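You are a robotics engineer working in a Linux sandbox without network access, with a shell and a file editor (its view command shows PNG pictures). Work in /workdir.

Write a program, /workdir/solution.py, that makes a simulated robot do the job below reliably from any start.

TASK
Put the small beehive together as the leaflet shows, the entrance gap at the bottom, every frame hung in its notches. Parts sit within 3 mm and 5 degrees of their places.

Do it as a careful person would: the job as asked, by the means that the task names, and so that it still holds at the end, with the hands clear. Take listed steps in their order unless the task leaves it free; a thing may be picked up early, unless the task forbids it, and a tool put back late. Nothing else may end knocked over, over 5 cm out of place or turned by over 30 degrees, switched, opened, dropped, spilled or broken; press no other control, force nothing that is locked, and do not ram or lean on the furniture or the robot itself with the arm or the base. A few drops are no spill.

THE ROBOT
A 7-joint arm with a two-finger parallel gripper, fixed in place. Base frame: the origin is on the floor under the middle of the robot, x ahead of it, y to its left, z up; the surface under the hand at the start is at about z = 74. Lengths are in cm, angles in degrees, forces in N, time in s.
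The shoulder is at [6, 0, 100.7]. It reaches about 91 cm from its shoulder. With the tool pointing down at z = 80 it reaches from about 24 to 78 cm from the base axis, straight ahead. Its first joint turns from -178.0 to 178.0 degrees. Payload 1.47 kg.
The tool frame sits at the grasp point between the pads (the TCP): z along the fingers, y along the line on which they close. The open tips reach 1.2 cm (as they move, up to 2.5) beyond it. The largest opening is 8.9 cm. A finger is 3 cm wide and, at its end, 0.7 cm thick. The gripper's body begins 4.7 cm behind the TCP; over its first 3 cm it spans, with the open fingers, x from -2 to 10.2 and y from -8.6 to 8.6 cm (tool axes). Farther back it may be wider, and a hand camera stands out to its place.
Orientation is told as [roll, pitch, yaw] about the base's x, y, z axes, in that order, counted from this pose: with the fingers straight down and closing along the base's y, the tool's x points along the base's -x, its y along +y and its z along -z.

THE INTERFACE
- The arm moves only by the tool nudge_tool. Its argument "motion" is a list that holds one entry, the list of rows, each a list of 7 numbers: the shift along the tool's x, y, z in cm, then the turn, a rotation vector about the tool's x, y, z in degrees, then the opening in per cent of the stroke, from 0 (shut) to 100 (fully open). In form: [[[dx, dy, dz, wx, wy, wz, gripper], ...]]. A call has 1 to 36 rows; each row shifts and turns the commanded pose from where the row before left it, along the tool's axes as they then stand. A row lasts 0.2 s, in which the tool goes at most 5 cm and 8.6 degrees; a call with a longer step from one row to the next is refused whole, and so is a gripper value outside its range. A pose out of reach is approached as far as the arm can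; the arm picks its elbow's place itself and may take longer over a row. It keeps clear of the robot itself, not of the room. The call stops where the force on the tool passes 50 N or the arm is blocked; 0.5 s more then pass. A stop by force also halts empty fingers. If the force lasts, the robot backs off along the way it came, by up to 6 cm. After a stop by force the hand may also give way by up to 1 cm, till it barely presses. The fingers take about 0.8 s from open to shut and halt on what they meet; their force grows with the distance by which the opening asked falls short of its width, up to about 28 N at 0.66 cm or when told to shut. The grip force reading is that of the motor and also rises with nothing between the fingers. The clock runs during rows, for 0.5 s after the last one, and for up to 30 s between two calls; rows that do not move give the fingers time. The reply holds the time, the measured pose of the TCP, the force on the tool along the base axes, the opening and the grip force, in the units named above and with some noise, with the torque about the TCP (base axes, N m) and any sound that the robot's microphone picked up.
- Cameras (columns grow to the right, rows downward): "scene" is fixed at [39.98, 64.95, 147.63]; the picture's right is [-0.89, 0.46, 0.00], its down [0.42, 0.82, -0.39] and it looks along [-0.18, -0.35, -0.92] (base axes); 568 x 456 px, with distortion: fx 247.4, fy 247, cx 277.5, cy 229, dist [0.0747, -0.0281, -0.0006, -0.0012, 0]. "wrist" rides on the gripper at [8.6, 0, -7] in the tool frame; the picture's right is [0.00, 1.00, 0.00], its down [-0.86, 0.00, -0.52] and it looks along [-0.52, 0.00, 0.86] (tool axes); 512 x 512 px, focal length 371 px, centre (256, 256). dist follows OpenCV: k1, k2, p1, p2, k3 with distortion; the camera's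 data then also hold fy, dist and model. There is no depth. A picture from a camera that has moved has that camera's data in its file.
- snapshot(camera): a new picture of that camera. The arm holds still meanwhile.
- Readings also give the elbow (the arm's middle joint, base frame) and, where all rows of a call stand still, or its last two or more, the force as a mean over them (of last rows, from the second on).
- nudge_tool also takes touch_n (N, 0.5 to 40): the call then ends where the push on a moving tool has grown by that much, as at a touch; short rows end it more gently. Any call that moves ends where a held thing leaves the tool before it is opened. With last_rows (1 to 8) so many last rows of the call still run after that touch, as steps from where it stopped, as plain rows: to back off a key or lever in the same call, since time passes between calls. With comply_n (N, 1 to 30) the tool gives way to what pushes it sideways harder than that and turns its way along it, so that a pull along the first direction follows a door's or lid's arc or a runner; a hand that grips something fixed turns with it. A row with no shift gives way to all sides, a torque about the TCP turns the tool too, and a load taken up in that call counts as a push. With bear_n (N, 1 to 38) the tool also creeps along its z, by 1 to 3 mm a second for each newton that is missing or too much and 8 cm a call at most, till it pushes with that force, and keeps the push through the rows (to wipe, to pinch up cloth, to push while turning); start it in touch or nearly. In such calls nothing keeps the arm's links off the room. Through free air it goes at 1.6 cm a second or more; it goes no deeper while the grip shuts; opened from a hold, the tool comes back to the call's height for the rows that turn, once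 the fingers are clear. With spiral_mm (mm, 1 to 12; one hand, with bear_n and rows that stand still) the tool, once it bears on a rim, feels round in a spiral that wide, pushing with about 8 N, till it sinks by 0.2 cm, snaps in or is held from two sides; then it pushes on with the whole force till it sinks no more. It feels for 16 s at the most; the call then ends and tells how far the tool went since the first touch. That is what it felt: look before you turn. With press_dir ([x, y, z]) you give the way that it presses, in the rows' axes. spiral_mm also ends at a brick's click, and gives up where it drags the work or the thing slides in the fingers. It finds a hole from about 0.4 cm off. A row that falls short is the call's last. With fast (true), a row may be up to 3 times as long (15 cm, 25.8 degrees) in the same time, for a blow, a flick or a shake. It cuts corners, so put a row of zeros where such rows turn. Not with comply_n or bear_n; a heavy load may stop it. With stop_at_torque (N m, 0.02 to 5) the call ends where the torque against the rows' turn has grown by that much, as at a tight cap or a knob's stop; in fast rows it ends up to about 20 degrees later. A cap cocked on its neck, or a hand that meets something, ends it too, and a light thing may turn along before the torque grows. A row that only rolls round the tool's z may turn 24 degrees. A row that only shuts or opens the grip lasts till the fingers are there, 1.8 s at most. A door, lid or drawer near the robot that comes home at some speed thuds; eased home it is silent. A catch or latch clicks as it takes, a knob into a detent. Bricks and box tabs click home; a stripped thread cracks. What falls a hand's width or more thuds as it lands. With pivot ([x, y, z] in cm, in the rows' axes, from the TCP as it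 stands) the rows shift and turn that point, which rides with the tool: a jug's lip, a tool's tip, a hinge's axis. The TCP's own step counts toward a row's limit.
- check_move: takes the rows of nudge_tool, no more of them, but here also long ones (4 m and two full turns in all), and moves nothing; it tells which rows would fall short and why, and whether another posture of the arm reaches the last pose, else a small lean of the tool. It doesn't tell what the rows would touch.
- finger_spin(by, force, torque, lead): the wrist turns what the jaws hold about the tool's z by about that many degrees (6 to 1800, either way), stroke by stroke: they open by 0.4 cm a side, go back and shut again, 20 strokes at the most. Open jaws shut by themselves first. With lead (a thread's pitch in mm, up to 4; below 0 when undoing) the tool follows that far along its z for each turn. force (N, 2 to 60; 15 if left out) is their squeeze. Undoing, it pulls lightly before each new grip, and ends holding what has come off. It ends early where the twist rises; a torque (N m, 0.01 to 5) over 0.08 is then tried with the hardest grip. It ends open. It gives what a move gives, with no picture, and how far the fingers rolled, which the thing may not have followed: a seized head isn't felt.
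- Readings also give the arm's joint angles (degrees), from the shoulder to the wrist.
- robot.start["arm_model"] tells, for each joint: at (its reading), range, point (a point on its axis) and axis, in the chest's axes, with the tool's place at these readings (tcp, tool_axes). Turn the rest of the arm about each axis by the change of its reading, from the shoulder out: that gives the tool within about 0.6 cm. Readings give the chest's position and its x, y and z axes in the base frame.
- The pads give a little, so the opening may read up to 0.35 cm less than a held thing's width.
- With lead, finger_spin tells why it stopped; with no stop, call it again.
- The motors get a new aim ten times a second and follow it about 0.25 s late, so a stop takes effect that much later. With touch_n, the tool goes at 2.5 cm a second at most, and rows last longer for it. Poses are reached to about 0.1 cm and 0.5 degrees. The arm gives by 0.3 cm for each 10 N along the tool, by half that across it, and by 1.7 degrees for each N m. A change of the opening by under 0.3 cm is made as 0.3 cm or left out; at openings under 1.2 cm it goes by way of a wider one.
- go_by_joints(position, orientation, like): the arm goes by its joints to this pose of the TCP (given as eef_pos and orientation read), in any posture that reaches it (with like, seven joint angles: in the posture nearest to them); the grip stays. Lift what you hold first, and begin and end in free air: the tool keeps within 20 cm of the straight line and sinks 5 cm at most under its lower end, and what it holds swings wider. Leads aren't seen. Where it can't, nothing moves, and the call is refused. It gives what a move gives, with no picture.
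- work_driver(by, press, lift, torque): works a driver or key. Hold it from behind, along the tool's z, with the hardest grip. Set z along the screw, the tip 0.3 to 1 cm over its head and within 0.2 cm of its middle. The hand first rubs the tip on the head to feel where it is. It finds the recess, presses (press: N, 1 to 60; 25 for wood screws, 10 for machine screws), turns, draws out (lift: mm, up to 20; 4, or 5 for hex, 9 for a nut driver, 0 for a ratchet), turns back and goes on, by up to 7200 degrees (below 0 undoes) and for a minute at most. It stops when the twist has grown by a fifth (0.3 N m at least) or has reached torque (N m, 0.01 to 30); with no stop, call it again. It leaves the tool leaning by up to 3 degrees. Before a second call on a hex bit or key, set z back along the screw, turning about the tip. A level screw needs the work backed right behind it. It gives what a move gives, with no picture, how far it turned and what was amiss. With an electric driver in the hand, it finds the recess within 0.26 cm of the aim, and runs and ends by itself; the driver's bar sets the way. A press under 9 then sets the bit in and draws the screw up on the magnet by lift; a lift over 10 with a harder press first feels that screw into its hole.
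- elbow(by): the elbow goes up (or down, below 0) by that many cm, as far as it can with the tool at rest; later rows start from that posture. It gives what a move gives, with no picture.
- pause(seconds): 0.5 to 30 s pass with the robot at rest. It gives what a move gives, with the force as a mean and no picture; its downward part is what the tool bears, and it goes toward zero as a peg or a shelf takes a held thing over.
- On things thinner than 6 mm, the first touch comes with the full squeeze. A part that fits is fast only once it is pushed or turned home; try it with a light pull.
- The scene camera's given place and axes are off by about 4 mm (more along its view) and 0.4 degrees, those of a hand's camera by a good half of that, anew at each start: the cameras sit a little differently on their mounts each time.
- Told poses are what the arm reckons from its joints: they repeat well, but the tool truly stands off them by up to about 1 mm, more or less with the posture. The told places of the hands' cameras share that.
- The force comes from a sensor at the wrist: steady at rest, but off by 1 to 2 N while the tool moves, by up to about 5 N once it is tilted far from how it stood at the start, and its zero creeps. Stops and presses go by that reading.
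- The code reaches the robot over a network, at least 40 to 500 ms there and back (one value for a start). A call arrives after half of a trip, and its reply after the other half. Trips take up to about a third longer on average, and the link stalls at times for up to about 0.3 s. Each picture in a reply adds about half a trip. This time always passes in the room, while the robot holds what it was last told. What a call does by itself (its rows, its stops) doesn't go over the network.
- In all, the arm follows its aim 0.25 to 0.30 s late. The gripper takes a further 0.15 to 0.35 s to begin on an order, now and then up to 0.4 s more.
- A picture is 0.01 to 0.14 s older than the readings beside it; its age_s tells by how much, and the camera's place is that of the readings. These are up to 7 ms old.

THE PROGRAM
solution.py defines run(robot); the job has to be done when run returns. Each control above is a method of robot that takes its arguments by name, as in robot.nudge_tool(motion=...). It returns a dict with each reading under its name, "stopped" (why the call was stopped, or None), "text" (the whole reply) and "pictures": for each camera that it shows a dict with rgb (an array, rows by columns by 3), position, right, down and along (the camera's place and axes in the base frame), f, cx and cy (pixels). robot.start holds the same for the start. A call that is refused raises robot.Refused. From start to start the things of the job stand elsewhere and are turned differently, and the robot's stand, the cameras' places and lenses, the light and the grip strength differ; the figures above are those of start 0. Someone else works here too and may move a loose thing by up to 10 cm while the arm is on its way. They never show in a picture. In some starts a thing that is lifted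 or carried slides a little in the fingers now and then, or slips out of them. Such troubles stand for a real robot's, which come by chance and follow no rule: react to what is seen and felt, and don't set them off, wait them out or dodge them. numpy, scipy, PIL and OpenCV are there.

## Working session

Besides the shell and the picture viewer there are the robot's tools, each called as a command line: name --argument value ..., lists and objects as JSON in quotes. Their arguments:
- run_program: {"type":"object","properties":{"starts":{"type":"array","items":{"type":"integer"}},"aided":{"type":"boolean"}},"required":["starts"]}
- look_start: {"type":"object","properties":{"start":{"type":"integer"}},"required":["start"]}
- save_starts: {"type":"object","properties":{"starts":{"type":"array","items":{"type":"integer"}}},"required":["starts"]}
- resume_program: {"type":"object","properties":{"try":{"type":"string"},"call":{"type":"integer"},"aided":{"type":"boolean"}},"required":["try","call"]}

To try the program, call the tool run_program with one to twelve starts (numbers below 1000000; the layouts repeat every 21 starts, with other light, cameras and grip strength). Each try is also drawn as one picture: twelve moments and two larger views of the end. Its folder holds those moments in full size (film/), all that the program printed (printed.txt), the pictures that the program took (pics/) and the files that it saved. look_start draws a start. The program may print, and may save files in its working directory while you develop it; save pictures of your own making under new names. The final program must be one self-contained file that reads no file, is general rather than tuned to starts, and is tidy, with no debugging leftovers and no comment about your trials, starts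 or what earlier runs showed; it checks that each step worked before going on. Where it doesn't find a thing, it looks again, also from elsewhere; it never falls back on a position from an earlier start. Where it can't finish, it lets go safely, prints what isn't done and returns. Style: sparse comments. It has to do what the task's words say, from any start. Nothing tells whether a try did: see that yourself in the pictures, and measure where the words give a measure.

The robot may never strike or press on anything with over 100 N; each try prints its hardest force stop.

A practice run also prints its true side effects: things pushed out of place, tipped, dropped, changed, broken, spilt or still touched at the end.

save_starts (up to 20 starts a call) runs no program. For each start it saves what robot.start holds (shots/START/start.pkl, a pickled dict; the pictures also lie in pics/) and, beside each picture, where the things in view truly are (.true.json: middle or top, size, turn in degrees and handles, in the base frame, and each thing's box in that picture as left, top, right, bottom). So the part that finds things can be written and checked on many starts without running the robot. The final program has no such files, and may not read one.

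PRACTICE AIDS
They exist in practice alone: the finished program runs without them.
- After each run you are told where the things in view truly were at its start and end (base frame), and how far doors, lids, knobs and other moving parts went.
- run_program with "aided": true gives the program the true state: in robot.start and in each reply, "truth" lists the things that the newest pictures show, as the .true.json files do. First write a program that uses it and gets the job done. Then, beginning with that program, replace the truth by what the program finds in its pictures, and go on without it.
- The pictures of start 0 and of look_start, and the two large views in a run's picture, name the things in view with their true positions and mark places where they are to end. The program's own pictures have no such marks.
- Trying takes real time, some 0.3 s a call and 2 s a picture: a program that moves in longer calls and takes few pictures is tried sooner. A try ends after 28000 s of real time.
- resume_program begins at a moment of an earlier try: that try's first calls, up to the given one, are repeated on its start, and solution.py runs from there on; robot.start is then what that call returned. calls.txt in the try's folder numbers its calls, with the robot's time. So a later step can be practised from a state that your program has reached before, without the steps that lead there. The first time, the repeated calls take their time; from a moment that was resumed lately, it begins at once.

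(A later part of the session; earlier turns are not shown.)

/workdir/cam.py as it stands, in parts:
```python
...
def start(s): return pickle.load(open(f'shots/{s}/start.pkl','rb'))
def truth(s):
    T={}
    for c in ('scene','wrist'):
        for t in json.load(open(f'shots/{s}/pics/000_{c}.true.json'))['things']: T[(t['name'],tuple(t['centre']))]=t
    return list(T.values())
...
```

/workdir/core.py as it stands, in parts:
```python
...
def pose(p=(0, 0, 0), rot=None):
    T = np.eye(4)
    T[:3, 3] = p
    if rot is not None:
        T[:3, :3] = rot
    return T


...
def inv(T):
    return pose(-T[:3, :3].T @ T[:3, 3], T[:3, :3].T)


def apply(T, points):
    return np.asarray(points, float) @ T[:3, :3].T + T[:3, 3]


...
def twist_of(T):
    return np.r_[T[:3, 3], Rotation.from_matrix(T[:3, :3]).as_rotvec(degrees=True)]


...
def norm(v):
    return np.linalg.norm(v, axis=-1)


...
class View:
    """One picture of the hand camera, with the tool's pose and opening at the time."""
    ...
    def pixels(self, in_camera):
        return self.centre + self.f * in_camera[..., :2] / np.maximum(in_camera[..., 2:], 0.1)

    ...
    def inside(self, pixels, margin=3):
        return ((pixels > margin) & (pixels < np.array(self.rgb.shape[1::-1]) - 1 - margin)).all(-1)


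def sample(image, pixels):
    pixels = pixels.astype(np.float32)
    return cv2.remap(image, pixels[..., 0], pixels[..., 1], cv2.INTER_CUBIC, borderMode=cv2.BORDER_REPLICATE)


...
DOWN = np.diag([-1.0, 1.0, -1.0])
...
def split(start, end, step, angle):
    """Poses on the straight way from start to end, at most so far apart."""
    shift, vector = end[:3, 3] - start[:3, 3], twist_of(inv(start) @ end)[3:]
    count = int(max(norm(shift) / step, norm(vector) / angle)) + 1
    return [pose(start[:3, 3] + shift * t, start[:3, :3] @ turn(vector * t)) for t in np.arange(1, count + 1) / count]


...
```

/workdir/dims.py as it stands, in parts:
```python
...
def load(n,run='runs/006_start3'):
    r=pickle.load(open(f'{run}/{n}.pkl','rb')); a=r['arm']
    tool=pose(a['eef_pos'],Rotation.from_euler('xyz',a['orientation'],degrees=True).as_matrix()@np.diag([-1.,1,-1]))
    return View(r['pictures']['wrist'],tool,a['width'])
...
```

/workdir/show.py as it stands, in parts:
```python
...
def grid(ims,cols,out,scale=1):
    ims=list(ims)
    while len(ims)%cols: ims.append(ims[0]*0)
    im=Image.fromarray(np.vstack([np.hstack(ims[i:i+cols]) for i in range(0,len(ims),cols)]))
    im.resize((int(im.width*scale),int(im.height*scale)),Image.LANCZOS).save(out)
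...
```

```bash
cd /workdir; cat src/50_arm.py dev/rec.py dev/survey.py; cat dims.py show.py cam.py
```

```text
# ---------------------------------------------------------------- the arm

DOWN = np.diag([-1.0, 1.0, -1.0])
SHOULDER = np.array([6.0, 0.0, 100.7])
UPPER_ARM, FOREARM, WRIST_OFFSET, HAND_LENGTH = 29.77, 35.12, 7.6, 24.7
STROKE = 8.89


def azimuth(p):
    return np.degrees(np.arctan2(p[1] - SHOULDER[1], p[0] - SHOULDER[0]))


def radius(p):
    return norm(p[:2] - SHOULDER[:2])


def polar(angle, distance, z):
    return np.r_[SHOULDER[:2], z] + turn(UP * angle)[:, 0] * distance


def tool_pose(p, spin, lean=(0.0, 0.0)):
    """The tool at p; spin is its yaw counted from the azimuth of p, lean is (outward, leftward)."""
    return pose(p, turn(UP * azimuth(p)) @ turn([lean[1], -lean[0], 0]) @ turn(UP * spin) @ DOWN)


def spin_and_lean(T):
    rot = turn(-UP * azimuth(T[:3, 3])) @ T[:3, :3] @ DOWN
    axis = np.cross(UP, rot[:, 2])
    vector = axis / max(norm(axis), 1e-9) * tilt_of(rot)
    return yaw_of(turn(-vector) @ rot) % 360, np.array([-vector[1], vector[0]])


def wrist_centre(T):
    axis = T[:3, 2]
    flange = T[:3, 3] - HAND_LENGTH * axis - SHOULDER
    across = flange - axis * (flange @ axis)
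    return flange - WRIST_OFFSET * across / norm(across)


def reachable(T, margin=0.8):
    return 24 < norm(wrist_centre(T)) < UPPER_ARM + FOREARM - margin


def plain_posture(T):
    """Roughly the joint angles for this pose with the elbow straight up."""
    w = wrist_centre(T)
    d = min(norm(w), UPPER_ARM + FOREARM)
    at_shoulder = np.degrees(np.arccos(np.clip((UPPER_ARM ** 2 + d * d - FOREARM ** 2) / (2 * UPPER_ARM * d), -1, 1)))
    at_elbow = np.degrees(np.arccos(np.clip((UPPER_ARM ** 2 + FOREARM ** 2 - d * d) / (2 * UPPER_ARM * FOREARM), -1, 1)))
    second = np.degrees(np.arctan2(norm(w[:2]), w[2])) - at_shoulder - 10.2
    fourth = 202.9 - at_elbow
    spin, lean = spin_and_lean(T)
    return [float(a) for a in (azimuth(T[:3, 3]), second, 0, fourth, 0, 180 - second - fourth - lean[0], 180 - spin)]


def split(start, end, step, angle):
    """Poses on the straight way from start to end, at most so far apart."""
    shift, vector = end[:3, 3] - start[:3, 3], twist_of(inv(start) @ end)[3:]
    count = int(max(norm(shift) / step, norm(vector) / angle)) + 1
    return [pose(start[:3, 3] + shift * t, start[:3, :3] @ turn(vector * t)) for t in np.arange(1, count + 1) / count]


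def lifted(T, by):
    return pose(UP * by) @ T


class Arm:
    """Keeps the commanded pose (aim) beside the measured one (tool)."""

    def __init__(self, robot):
        self.robot = robot
        self.read(robot.start)
        self.aim, self.opening = self.tool, STROKE

    def read(self, reply):
        self.tool = pose(reply['eef_pos'], Rotation.from_euler('xyz', reply['orientation'], True).as_matrix() @ DOWN)
        self.width, self.joints = reply['width'], reply['joint angles']
        self.force, self.torque = np.array(reply['ft_force']), np.array(reply['torque'])
        self.stopped = reply['stopped']

    def follow(self, poses, **options):
        """Goes through the poses, one a row; False if it stopped on the way."""
        for first in range(0, len(poses), 36):
            path = [self.aim] + poses[first:first + 36]
            rows = [[*map(float, twist_of(inv(a) @ b)), 100 * self.opening / STROKE] for a, b in zip(path, path[1:])]
            self.read(self.robot.nudge_tool(motion=[rows], **options))
            self.aim = path[-1]
            if self.stopped or norm(self.aim[:3, 3] - self.tool[:3, 3]) > 0.8:
                self.aim = self.tool
                return False
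        return True

    def move(self, T, step=4.0, angle=7.0, **options):
        return self.follow(split(self.aim, T, step, angle), **options)

    def swing(self, T, step=4.5, angle=8.0):
        """Goes to T round the shoulder, the wrist turning the way that its joint allows."""
        ends = []
        for E in (self.aim, T):
            spin, lean = spin_and_lean(E)
            ends.append(np.r_[azimuth(E[:3, 3]), radius(E[:3, 3]), E[2, 3], spin, lean])
        ends[0][3] = 180 - self.joints[6] + wrap(ends[0][3] - 180 + self.joints[6])
        way = [tool_pose(polar(*q[:3]), q[3], q[4:]) for q in np.linspace(*ends, 200)]
        cost = np.cumsum([0] + [max(norm(t[:3]) / step, norm(t[3:]) / angle)
                                for t in (twist_of(inv(a) @ b) for a, b in zip(way, way[1:]))])
        count = int(cost[-1]) + 1
        stops = np.interp(np.arange(1, count + 1) / count * cost[-1], cost, np.linspace(0, 1, 200))
        return self.follow([tool_pose(polar(*q[:3]), q[3], q[4:]) for q in ends[0] + stops[:, None] * (ends[1] - ends[0])])

    def straighten(self):
        """Brings a drifted elbow back up, with the tool at its place."""
        if abs(self.joints[2]) > 20:
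            angles = Rotation.from_matrix(self.aim[:3, :3] @ DOWN).as_euler('xyz', True)
            try:
                self.read(self.robot.go_by_joints(position=self.aim[:3, 3].tolist(), orientation=angles.tolist(),
                                                  like=plain_posture(self.aim)))
            except self.robot.Refused:
                pass

    def fingers(self, opening):
        self.opening = opening
        self.follow([self.aim])

    def view(self):
        self.read(self.robot.pause(seconds=0.5))
        return View(self.robot.snapshot(camera='wrist')['pictures']['wrist'], self.tool, self.width)


import pickle as _pk, time as _tm
_log = open('log.txt', 'w')
def LOG(*a): print(*a, file=_log, flush=True)
class _Rec:
    def __init__(s, r): s._r = r; s.start = r.start; s.Refused = r.Refused; s.n = 0; s.last = r.start; s.calls = 0
    def __getattr__(s, name):
        def f(**k):
            s.calls += 1
            try: rep = getattr(s._r, name)(**k)
            except s.Refused as e:
                LOG('   #%d REFUSED' % s.calls, name, e); raise
            if name == 'snapshot':
                d = dict(rep); d['arm'] = {a: b for a, b in s.last.items() if a not in ('pictures', 'truth')}
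                _pk.dump(d, open('V%03d.pkl' % s.n, 'wb')); LOG('   #%d view V%03d' % (s.calls, s.n)); s.n += 1
            elif 'eef_pos' in rep:
                s.last = rep
                extra = [l for l in rep['text'].split('\n') if l.split(':')[0] not in ('time','eef_pos','orientation','ft_force','torque','width','grasp_force','joint angles','elbow','chest position','chest axes',"joints allow a turn about the tool's z of")]
                if name != 'pause' or extra: LOG('   #%d' % s.calls, name[:5], len(k['motion'][0]) if 'motion' in k else '', rep['time'], rep['eef_pos'], rep['orientation'], 'F', rep['ft_force'], rep['torque'], 'w', rep['width'], rep['grasp_force'], 'j', [round(j) for j in rep['joint angles']], extra or '')
            return rep
        return f
_run = run
def run(robot):
    t = _tm.process_time()
    try: _run(_Rec(robot))
    finally: LOG('cpu', round(_tm.process_time() - t))
def run(robot):
    a=Arm(robot)
    a.move(lifted(a.aim,112-a.aim[2,3]))
    for i,az in enumerate(np.arange(-66,103,14)):
        r,l=((61,40),(48,30))[i%2]
        a.swing(tool_pose(polar(az,r,120),180,(l,0))); a.straighten(); a.view()
from core import *
import pickle,sys
from show import grid
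def load(n,run='runs/006_start3'):
    r=pickle.load(open(f'{run}/{n}.pkl','rb')); a=r['arm']
    tool=pose(a['eef_pos'],Rotation.from_euler('xyz',a['orientation'],degrees=True).as_matrix()@np.diag([-1.,1,-1]))
    return View(r['pictures']['wrist'],tool,a['width'])
def draw(view,cam,bodies,scale=2):
    im=cv2.resize(view.rgb.astype(np.uint8),None,fx=scale,fy=scale,interpolation=cv2.INTER_CUBIC)
    for i,(s,T) in enumerate(bodies):
        pts,pa=clean_edges(view,cam,s,T,bodies[:i]+bodies[i+1:])
        for u in outline(view,cam,s,T,pts)[1]: cv2.circle(im,tuple(np.round(((u+.5)*scale-.5)*8).astype(int)),8,(255,0,255),-1,cv2.LINE_AA,3)
    return im
def bundle(V,B,names,eye,reaches,freedims=True,perview=0.03):
    keys={}
    for it,reach in enumerate(reaches):
        obs=[]
        for vi,v in enumerate(V):
            cam=v.told@v.adj@eye
            for bi,(s,T) in enumerate(B):
                if norm(T[:3,3]-cam[:3,3])>45: continue
                pts,pa=clean_edges(v,cam,s,T,[tuple(b) for b in B[:bi]+B[bi+1:]])
                if len(pts)<10: continue
                p,px,n,_=outline(v,cam,s,T,pts); off,w=find_edges(v,px,n,pa,reach)
                Jb,Jc=jacobians(v,cam,T,s.points[pts],p,n)
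                D=[]
                for k in range(3):
                    c=s.points[pts][:,k]; act=s.tangents[pts][:,k]==0
                    sym=not(names[bi]=='floor' and k==1) and k<2
                    ids=np.array([keys.setdefault((names[bi],'xyz'[k],round(abs(x) if sym else x,2)),len(keys)) if a else -1 for x,a in zip(c,act)])
                    D.append((ids,Jb[:,k]*(np.sign(c) if sym else 1)))
                obs.append((vi,bi,off,w,Jb,Jc,D))
        nb,nv=len(B),len(V); N=6+6*nb+6*nv+len(keys); o2=6+6*nb;o3=o2+6*nv
        from scipy import sparse
        Js=[];r=[];W=[]
        for vi,bi,off,w,Jb,Jc,D in obs:
            J=np.zeros((len(off),N));J[:,:6]=Jc;J[:,6+6*bi:12+6*bi]=Jb;J[:,o2+6*vi:o2+6*vi+6]=Jc
            for ids,val in D: m=ids>=0; J[np.flatnonzero(m),o3+ids[m]]=val[m]
            Js.append(sparse.csr_matrix(J));r.append(off);W.append(w)
        J=sparse.vstack(Js).tocsr();r=np.concatenate(r);W=np.concatenate(W)
        last=it==len(reaches)-1
        sig=np.r_[[.3]*3,[.3]*3,np.tile([5,5,.05 ,.01,.01,5],nb),np.tile([perview]*3+[perview]*3,nv),[(.1 if (freedims and last and not(k[1]=='z' and abs(k[2]-SHAPES[k[0]].height)<.001 and k[0]!='roof')) else 1e-4) for k in keys]]
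        x0=np.r_[twist_of(eye),np.concatenate([[0,0,(T[2,3]-74)-(.6 if 'frame' in n else 0),0,0,0] for n,(s,T) in zip(names,B)]),np.concatenate([twist_of(v.adj) for v in V]),np.zeros(len(keys))]
        x=np.zeros(N)
        for k in range(12):
            e=r-J@x; sc=max(.4,reach/2*.7**k); w=W/(1+(e/sc)**2)**2/ (1.0**2)
            H=(J.T@sparse.diags(w)@J).toarray()+np.diag(sig**-2.); x=np.linalg.solve(H,J.T@(w*r)-x0*sig**-2.)
        eye=eye@step_of(x[:6])
        for bi in range(nb): B[bi][1]=B[bi][1]@step_of(x[6+6*bi:12+6*bi])
        for vi,v in enumerate(V): v.adj=v.adj@step_of(x[o2+6*vi:o2+6*vi+6])
        print(reach,len(r),'med',np.median(abs(e[W>.3])).round(2),twist_of(eye).round(3))
    sd=np.sqrt(np.diag(np.linalg.inv(H)))
    out={}
    for k,i in sorted(keys.items()): 
        if sd[o3+i]<.05: out.setdefault((k[0],k[1]),[]).append('%.2f>%.2f'%(k[2],k[2]+x[o3+i])+('?' if sd[o3+i]>.015 else ''))
    for k,v in out.items(): print(k,' '.join(v))
    return eye
if __name__=='__main__':
    ns=[f'{n}{k}' for n in 'floor block brood deep excl honey shal crown roof plug'.split() for k in range(5)]
    V=[load(n) for n in ns]
    for v in V: v.adj=np.eye(4)
    I=[('floor',flat(46.5,-11.7,74,-93)@flat(0,1.5)),('block',flat(32.3,-16.3,74,-103)),('brood box',flat(59.5,9.5,74,-90)),('honey box',flat(58.4,-35.9,74,-89)),('excluder',flat(42.4,34.7,74,61)),('crown board',flat(39.6,-61.4,74,-87))]
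    I+=[('deep frame',flat(x,y,74.6,-96)) for x,y in [(40.3,18.8),(39.9,15.4),(39.5,12.1),(39.2,8.7),(38.8,5.3)]]
    I+=[('shallow frame',flat(x,y,74.6,-109)) for x,y in [(41.7,-31),(40.6,-34.2),(39.4,-37.5),(38.3,-40.7),(37.2,-43.9)]]
    names=[n for n,T in I];B=[[SHAPES[n],T] for n,T in I]
    eye=bundle(V,B,names,np.eye(4),[6,4,3,2.5,2.5])
    for n,(s,T) in zip(names,B): print(n,T[:3,3].round(2),yaw_of(T).round(2))
    A=np.array([twist_of(v.adj) for v in V]);print(A.std(0).round(3))
    pickle.dump((eye,names,[T for s,T in B],{n:v.adj for n,v in zip(ns,V)}),open('ba.pkl','wb'))
import sys,pickle,numpy as np
from PIL import Image
def L(n,run='runs/006_start3'): return pickle.load(open(f'{run}/{n}.pkl','rb'))['pictures']['wrist']
def grid(ims,cols,out,scale=1):
    ims=list(ims)
    while len(ims)%cols: ims.append(ims[0]*0)
    im=Image.fromarray(np.vstack([np.hstack(ims[i:i+cols]) for i in range(0,len(ims),cols)]))
    im.resize((int(im.width*scale),int(im.height*scale)),Image.LANCZOS).save(out)
if __name__=='__main__':
    grid([L(n)['rgb'] for n in sys.argv[3:]],int(sys.argv[1]),'v/a.png',float(sys.argv[2]))
import numpy as np, cv2, pickle, json
def proj(c,P):
    P=np.asarray(P,float); d=P-c['position']
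    x,y,z=d@c['right'],d@c['down'],d@c['along']
    z=np.maximum(z,1e-3); x=x/z;y=y/z
    if c.get('dist') is not None:
        k1,k2,p1,p2,k3=c['dist']; r=np.minimum(x*x+y*y,3); g=1+k1*r+k2*r*r+k3*r**3
        x,y=x*g+2*p1*x*y+p2*(r+2*x*x),y*g+p1*(r+2*y*y)+2*p2*x*y
    return np.stack([c['cx']+c['f']*x,c['cy']+c.get('fy',c['f'])*y],-1)
def ortho(c,z,x0,x1,y0,y1,res):
    xs=np.arange(x1,x0,-res); ys=np.arange(y1,y0,-res)
    X,Y=np.meshgrid(xs,ys,indexing='ij')
    uv=proj(c,np.stack([X,Y,np.full_like(X,z)],-1)).astype(np.float32)
    return cv2.remap(c['rgb'],uv[...,0],uv[...,1],cv2.INTER_CUBIC)
def start(s): return pickle.load(open(f'shots/{s}/start.pkl','rb'))
def truth(s):
    T={}
    for c in ('scene','wrist'):
        for t in json.load(open(f'shots/{s}/pics/000_{c}.true.json'))['things']: T[(t['name'],tuple(t['centre']))]=t
    return list(T.values())
def ray(c,uv):
    d=c['right']*(uv[0]-c['cx'])/c['f']+c['down']*(uv[1]-c['cy'])/c['f']+c['along']; return d/np.linalg.norm(d)
def tri(obs):
    A=np.zeros((3,3));b=np.zeros(3)
    for c,uv in obs:
        d=ray(c,uv);M=np.eye(3)-np.outer(d,d);A+=M;b+=M@c['position']
    return np.linalg.solve(A,b)
def onplane(c,uv,z):
    d=ray(c,uv); return c['position']+d*(z-c['position'][2])/d[2]
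```

```bash
cd /workdir; cat > g.py <<'EOF'
import sys,pickle,glob,numpy as np,cv2
from show import grid
# g.py run cols scale v0 v1 ...
run=sys.argv[1]; run=glob.glob('runs/'+run+'*')[0] if not run.startswith('runs') else run
ims=[]
for n in sys.argv[4:]:
    for k in (range(int(n.split('-')[0]),int(n.split('-')[1])+1) if '-' in n else [int(n)]):
        p=pickle.load(open(f'{run}/V{k:03d}.pkl','rb'))['pictures']; im=list(p.values())[0]['rgb'].copy()
        im=cv2.resize(im,(512,512)) if im.shape[:2]!=(512,512) else im
        cv2.putText(im,str(k),(5,25),0,.9,(255,0,255),2); ims.append(im)
grid(ims,int(sys.argv[2]),'v/a.png',float(sys.argv[3]))
EOF
python g.py runs/010_start1 4 0.75 0-11; ls runs runs/010_start1
```

```text
runs:
002_start1
004_start3
005_start3
006_start3
007_start3
008_start3
009_start0
009_start13
010_start0
010_start1
010_start10
010_start12
010_start13
010_start14
010_start2
010_start20
010_start4
010_start6
010_start7
010_start9

runs/010_start1:
V000.pkl
V001.pkl
V002.pkl
V003.pkl
V004.pkl
V005.pkl
V006.pkl
V007.pkl
V008.pkl
V009.pkl
V010.pkl
V011.pkl
V012.pkl
calls.txt
film
film.png
log.txt
pics
printed.txt
solution.py
```

View /workdir/v/a.png

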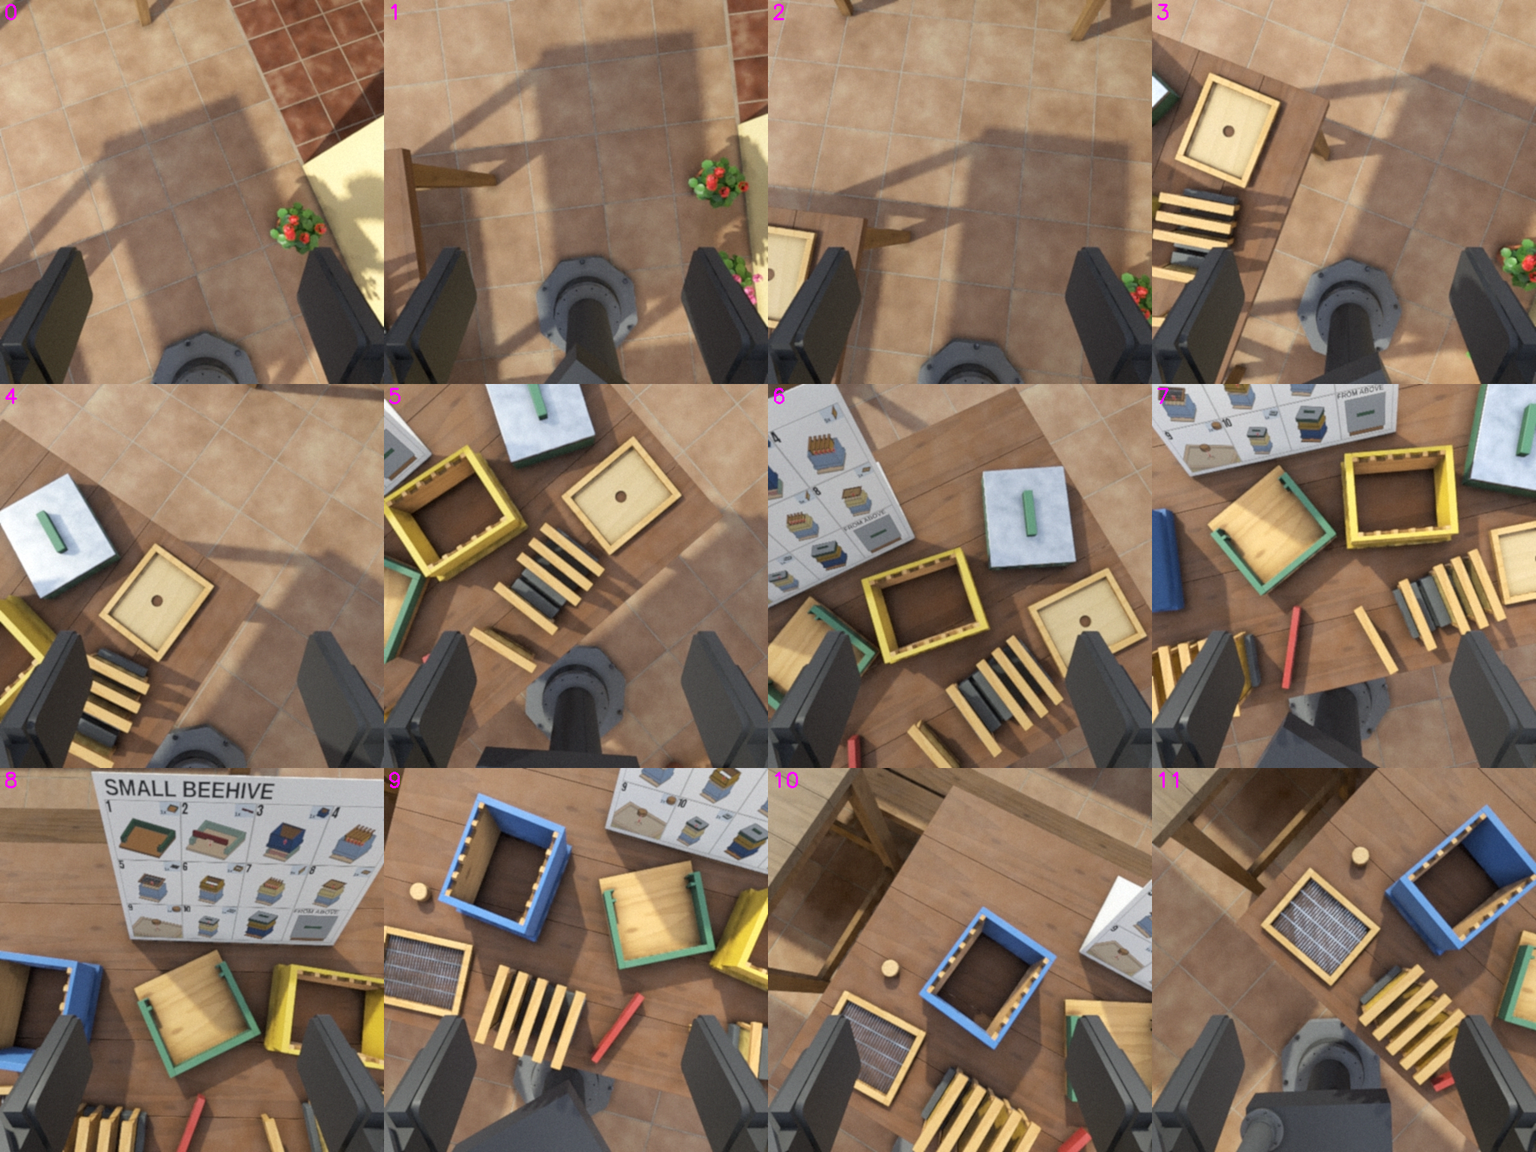

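```bash
cd /workdir; cat > t2.py <<'EOF'
from dims import *
import glob
def mosaic(V,z,res=0.25):
    xs=np.arange(105,-15,-res); ys=np.arange(95,-85,-res)
    X,Y=np.meshgrid(xs,ys,indexing='ij'); P=np.stack([X,Y,np.full_like(X,z)],-1)
    best=np.full(X.shape,-1.); out=np.zeros(X.shape+(3,),np.float32)
    for v in V:
        p=apply(inv(v.told),P); px=v.pixels(p); ok=v.inside(px)&(p[...,2]>1)
        ok&=~((px[...,1]>325)&(abs(px[...,0]-256)>125))
        d=v.told[:3,3]-P; s=np.where(ok,d[...,2]/norm(d),-1)
        m=s>best; best[m]=s[m]; out[m]=sample(v.rgb,px)[m]
    return np.clip(out,0,255).astype(np.uint8)
if __name__=='__main__':
    ims=[]
    for s in (0,1,2,4,6,7,9,10,12,13,14,20):
        V=[load(f'V{k:03d}',f'runs/010_start{s}') for k in range(13)]
        im=mosaic(V,75,0.33); cv2.putText(im,str(s),(5,25),0,.9,(255,0,255),2); ims.append(im)
    grid(ims,3,'v/a.png',1)
EOF
python t2.py; cat runs/010_start1/log.txt | head -50
```

```text
   #1 nudge 2 1.1 [9.58, 46.53, 111.95] [0.1, 0.0, 0.0] F [0.0, -0.1, -0.3] [0.02, 0.0, 0.0] w 8.87 0.1 j [83, -2, 3, 94, 0, 88, -94] 
   #2 nudge 33 8.6 [30.81, -55.69, 119.99] [-0.1, 39.8, 114.1] F [0.2, 0.0, 0.4] [0.07, 0.03, -0.06] w 8.87 0.1 j [6, -5, -69, 98, -8, 44, 5] 
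   #3 go_by  11.0 [30.88, -55.78, 119.96] [0.2, 40.0, 114.1] F [-0.2, 0.3, 0.4] [0.03, -0.01, -0.05] w 8.87 0.1 j [-57, -2, -9, 98, -1, 44, 0] 
   #4 pause  12.2 [30.87, -55.78, 119.99] [0.2, 40.0, 114.1] F [-0.5, 0.2, 0.4] [0.03, -0.05, -0.02] w 8.87 0.0 j [-57, -2, -9, 98, -1, 44, 0] ['mean force: [-0.23, 0.21, 0.45]']
   #5 view V000
   #6 nudge 5 14.5 [35.56, -37.74, 119.96] [0.0, 30.0, 128.0] F [0.1, 0.6, 0.4] [-0.04, 0.03, -0.07] w 8.87 0.0 j [-56, -20, 3, 111, 2, 60, -1] 
   #7 pause  15.8 [35.56, -37.84, 119.96] [0.0, 30.0, 128.0] F [0.0, 0.1, 0.3] [0.02, 0.02, -0.04] w 8.87 0.0 j [-56, -20, 3, 111, 2, 60, -1] ['mean force: [0.07, 0.18, 0.35]']
   #8 view V001
   #9 nudge 5 18.0 [54.07, -37.55, 120.04] [0.4, 39.9, 142.2] F [0.0, 0.7, 0.1] [-0.06, 0.0, -0.09] w 8.87 0.1 j [-47, -2, 9, 98, 0, 44, 0] 
   #10 pause  19.3 [54.06, -37.51, 120.02] [0.1, 40.1, 142.0] F [-0.1, 0.2, -0.1] [-0.01, -0.02, -0.05] w 8.87 0.1 j [-47, -2, 9, 98, 0, 43, 0] ['mean force: [-0.13, 0.25, 0.11]']
   #11 view V002
   #12 nudge 5 22.3 [49.83, -19.53, 119.98] [0.1, 30.1, 156.2] F [-0.1, 0.1, 0.3] [-0.01, 0.02, -0.03] w 8.87 0.1 j [-43, -21, 15, 111, 8, 60, -6] 
   #13 pause  23.6 [49.83, -19.54, 119.97] [0.1, 30.1, 156.2] F [-0.2, 0.3, 0.2] [-0.03, 0.0, -0.04] w 8.87 0.0 j [-43, -21, 15, 111, 8, 60, -6] ['mean force: [-0.11, 0.15, 0.22]']
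   #14 view V003
   #15 nudge 5 25.8 [66.1, -10.61, 119.93] [-0.1, 39.9, 170.0] F [0.0, 0.6, 0.3] [-0.08, 0.03, -0.08] w 8.87 0.1 j [-36, -2, 25, 98, 1, 44, -1] 
   #16 go_by  28.2 [66.1, -10.62, 119.97] [-0.2, 40.0, 170.0] F [0.0, 0.4, 0.1] [-0.05, 0.02, -0.06] w 8.87 0.1 j [-36, -2, 25, 98, 2, 44, -1] 
   #17 pause  29.4 [66.1, -10.62, 119.97] [-0.2, 40.0, 170.0] F [-0.2, 0.4, 0.2] [-0.04, 0.01, -0.06] w 8.87 0.1 j [-36, -2, 25, 98, 2, 44, -1] ['mean force: [-0.05, 0.24, 0.1]']
   #18 view V004
   #19 nudge 5 31.9 [53.89, 3.36, 120.04] [0.2, 30.1, -176.0] F [0.2, 0.3, 0.3] [-0.06, 0.04, -0.04] w 8.87 0.0 j [-27, -23, 24, 110, 14, 61, -10] 
   #20 go_by  33.5 [53.86, 3.33, 120.03] [0.2, 29.9, -176.1] F [0.0, 0.2, -0.1] [-0.04, 0.0, -0.03] w 8.87 0.0 j [4, -20, 0, 110, 0, 60, 0] 
   #21 pause  34.8 [53.86, 3.33, 120.03] [0.2, 29.9, -176.1] F [-0.2, 0.4, 0.1] [-0.07, -0.01, -0.05] w 8.87 0.1 j [3, -20, 1, 110, 0, 60, 0] ['mean force: [-0.03, 0.3, 0.1]']
   #22 view V005
   #23 nudge 5 37.1 [64.02, 18.9, 119.94] [-0.1, 39.7, -162.2] F [0.1, 0.3, 0.0] [-0.05, 0.02, -0.02] w 8.87 0.0 j [10, -1, 8, 98, 0, 44, 0] 
   #24 pause  38.4 [64.0, 18.85, 119.99] [-0.1, 39.8, -162.2] F [-0.2, 0.2, 0.0] [-0.05, -0.01, -0.03] w 8.87 0.1 j [10, -2, 8, 98, 0, 44, 0] ['mean force: [-0.2, 0.19, 0.22]']
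   #25 view V006
   #26 nudge 5 40.8 [46.63, 25.41, 120.0] [-0.2, 30.3, -148.0] F [-0.2, 0.0, -0.3] [-0.01, -0.03, -0.01] w 8.87 0.0 j [17, -21, 12, 111, 7, 60, -5] 
   #27 pause  42.1 [46.66, 25.39, 120.0] [-0.2, 30.2, -148.1] F [0.0, 0.1, -0.2] [-0.02, -0.01, 0.0] w 8.87 0.1 j [17, -21, 12, 111, 7, 60, -5] ['mean force: [-0.03, 0.15, -0.14]']
   #28 view V007
   #29 nudge 5 45.1 [48.43, 43.8, 119.99] [0.0, 40.0, -134.0] F [-0.1, 0.2, 0.3] [-0.07, 0.01, 0.01] w 8.87 0.1 j [23, -2, 23, 98, 1, 44, -1] 
   #30 go_by  47.3 [48.39, 43.93, 119.97] [0.0, 40.0, -134.0] F [0.0, 0.3, 0.2] [-0.08, 0.01, 0.01] w 8.87 0.1 j [23, -2, 23, 98, 1, 44, -1] 
   #31 pause  48.6 [48.4, 43.91, 119.98] [0.0, 40.0, -134.0] F [0.1, 0.3, 0.1] [-0.08, 0.01, 0.01] w 8.87 0.1 j [23, -2, 23, 98, 1, 44, -1] ['mean force: [0.03, 0.34, 0.01]']
   #32 view V008
   #33 nudge 5 51.7 [30.05, 41.58, 120.0] [0.2, 30.2, -120.2] F [0.1, 0.2, 0.0] [-0.05, 0.02, 0.03] w 8.87 0.0 j [30, -22, 23, 110, 13, 61, -9] 
   #34 go_by  54.1 [29.97, 41.57, 120.01] [0.2, 30.2, -120.2] F [0.1, 0.0, 0.2] [-0.05, 0.02, 0.03] w 8.87 0.1 j [59, -20, 1, 111, 0, 59, 0] 
   #35 pause  55.4 [29.99, 41.57, 120.0] [0.2, 30.2, -120.2] F [0.0, -0.1, 0.0] [-0.01, 0.0, 0.03] w 8.87 0.0 j [59, -20, 1, 111, 0, 59, 0] ['mean force: [-0.1, 0.07, 0.03]']
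   #36 view V009
   #37 nudge 5 58.4 [22.89, 58.63, 120.02] [-0.3, 40.0, -106.2] F [0.0, 0.1, -0.1] [-0.03, -0.01, 0.05] w 8.87 0.1 j [64, -2, 10, 98, 1, 44, 0] 
   #38 pause  59.6 [22.9, 58.63, 120.01] [-0.3, 40.0, -106.3] F [0.0, 0.0, -0.3] [-0.01, -0.02, 0.05] w 8.87 0.1 j [64, -2, 10, 98, 1, 44, 0] ['mean force: [-0.08, 0.07, -0.22]']
   #39 view V010
   #40 nudge 5 62.7 [7.72, 48.02, 119.99] [0.1, 30.3, -92.0] F [-0.2, 0.4, 0.3] [-0.1, -0.04, 0.03] w 8.87 0.2 j [72, -21, 12, 111, 7, 60, -5] 
   #41 pause  64.0 [7.73, 48.03, 119.97] [0.1, 30.2, -92.0] F [-0.4, 0.3, 0.1] [-0.08, -0.06, 0.01] w 8.87 0.0 j [72, -21, 12, 111, 7, 60, -5] ['mean force: [-0.31, 0.23, 0.15]']
   #42 view V011
   #43 nudge 5 66.5 [-6.66, 59.71, 119.99] [-0.1, 40.1, -78.1] F [0.3, 0.2, 0.2] [-0.06, 0.0, 0.09] w 8.87 0.0 j [77, -2, 24, 98, 1, 43, -1] 
   #44 go_by  68.7 [-6.62, 59.71, 119.99] [-0.1, 40.1, -78.1] F [0.0, 0.2, 0.1] [-0.06, -0.03, 0.06] w 8.87 0.0 j [77, -2, 24, 98, 2, 43, -1] 
   #45 pause  70.0 [-6.62, 59.71, 119.99] [-0.1, 40.1, -78.1] F [0.0, 0.2, 0.0] [-0.05, -0.04, 0.06] w 8.87 0.1 j [77, -2, 24, 98, 2, 43, -1] ['mean force: [-0.06, 0.19, 0.02]']
   #46 view V012
cpu 1
```

View /workdir/v/a.png

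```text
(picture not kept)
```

```bash
cd /workdir; cat > t3.py <<'EOF'
from dims import *
from cam import start,truth
for s in range(0,40,3):
    r=start(s); p=r['pictures']['wrist']
    tool=pose(r['eef_pos'],Rotation.from_euler('xyz',r['orientation'],True).as_matrix()@DOWN)
    v=View(p,tool,8.9)
    print(s,sorted(set(p)-{'rgb','position','right','down','along','f','cx','cy'}),p['rgb'].shape,round(p['f'],1),p['cx'],p['cy'],twist_of(inv(tool)@v.told).round(2),r['pictures']['scene']['position'],r['eef_pos'])
print(truth(1)[:3])
print([(t['centre'],t.get('turn')) for t in truth(1) if 'shallow' in t['name']])
print([(t['centre'],t.get('turn')) for t in truth(22) if 'shallow' in t['name']])
EOF
python t3.py; python show.py 3 1 roof0 roof1 roof2 plug0 plug1 excl1
```

```text
0 ['age_s'] (512, 512, 3) 370.6 256.0 256.0 [ 8.590e+00 -1.000e-02 -7.040e+00 -2.452e+01 -2.436e+01  8.749e+01] [ 39.98  64.95 147.63] [38.46, 36.46, 98.28]
3 ['age_s'] (512, 512, 3) 370.6 256.0 256.0 [ 8.580e+00  3.000e-02 -7.050e+00 -2.436e+01 -2.436e+01  8.758e+01] [  5.07  49.94 146.67] [41.29, -20.94, 109.25]
6 ['age_s'] (512, 512, 3) 370.6 256.0 256.0 [ 8.560e+00 -1.000e-02 -7.050e+00 -2.436e+01 -2.450e+01  8.761e+01] [ 21.98  64.94 147.63] [4.85, 35.97, 107.94]
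9 ['age_s'] (512, 512, 3) 370.6 256.0 256.0 [ 8.580e+00 -1.000e-02 -7.050e+00 -2.448e+01 -2.438e+01  8.755e+01] [ 39.99  49.97 147.62] [19.61, 35.92, 106.42]
12 ['age_s'] (512, 512, 3) 370.6 256.0 256.0 [  8.54  -0.    -7.05 -24.49 -24.39  87.63] [ 40.03 -49.95 146.66] [45.45, 8.58, 98.97]
15 ['age_s'] (512, 512, 3) 370.6 256.0 256.0 [ 8.550e+00 -2.000e-02 -7.060e+00 -2.440e+01 -2.431e+01  8.756e+01] [ 22.05  49.93 130.67] [45.47, -27.95, 101.61]
18 ['age_s'] (512, 512, 3) 370.6 256.0 256.0 [ 8.550e+00 -2.000e-02 -7.050e+00 -2.444e+01 -2.447e+01  8.764e+01] [ 22.01 -49.92 146.67] [26.48, 35.53, 100.9]
21 ['age_s'] (512, 512, 3) 370.6 256.0 256.0 [  8.55   0.    -7.03 -24.36 -24.24  87.49] [ 39.99  50.   147.62] [3.49, 40.84, 101.86]
24 ['age_s'] (512, 512, 3) 370.6 256.0 256.0 [ 8.550e+00 -1.000e-02 -7.080e+00 -2.440e+01 -2.441e+01  8.754e+01] [  5.05  49.94 146.67] [42.88, -16.04, 101.15]
27 ['age_s'] (512, 512, 3) 370.6 256.0 256.0 [ 8.570e+00 -1.000e-02 -7.050e+00 -2.436e+01 -2.433e+01  8.749e+01] [ 22.   -64.92 147.65] [38.59, 12.37, 109.24]
30 ['age_s'] (512, 512, 3) 370.6 256.0 256.0 [ 8.550e+00  3.000e-02 -7.070e+00 -2.438e+01 -2.446e+01  8.762e+01] [ 39.98  49.96 147.63] [45.99, 5.07, 101.53]
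33 ['age_s'] (512, 512, 3) 370.6 256.0 256.0 [ 8.580e+00  1.000e-02 -7.050e+00 -2.430e+01 -2.440e+01  8.761e+01] [  5.03  64.91 130.69] [31.67, -22.39, 100.51]
36 ['age_s'] (512, 512, 3) 370.6 256.0 256.0 [  8.58   0.    -7.04 -24.38 -24.29  87.6 ] [  5.02 -49.96 146.65] [47.36, -24.68, 99.82]
39 ['age_s'] (512, 512, 3) 370.6 256.0 256.0 [ 8.560e+00 -2.000e-02 -7.060e+00 -2.423e+01 -2.437e+01  8.752e+01] [ 40.02  64.98 146.65] [41.63, 20.09, 101.45]
[{'name': 'hive floor', 'centre': [49.3, 44.3, 76.0], 'size': [18.4, 18.0, 4.0], 'yaw': 161.0, 'tilt': 0, 'foot_top_z': [74.0, 78.0], 'box': [172, 329, 318, 444]}, {'name': 'entrance block', 'centre': [31.8, 28.6, 75.4], 'size': [15.8, 1.2, 2.7], 'yaw': 24.0, 'tilt': 0, 'foot_top_z': [74.0, 76.7], 'box': [80, 250, 161, 349]}, {'name': 'brood box', 'centre': [29.0, 63.9, 79.6], 'size': [19.7, 16.3, 11.2], 'yaw': 38.0, 'tilt': 0, 'foot_top_z': [74.0, 85.2], 'box': [295, 188, 512, 409]}]
[([50.3, 12.3, 77.4], None), ([42.3, 16.1, 76.8], None), ([55.9, 8.4, 77.4], None), ([58.7, 6.5, 77.4], None), ([61.5, 4.6, 77.4], None)]
[([50.3, 12.3, 77.4], None), ([42.3, 16.1, 76.8], None), ([55.9, 8.4, 77.4], None), ([58.7, 6.5, 77.4], None), ([61.5, 4.6, 77.4], None)]
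```

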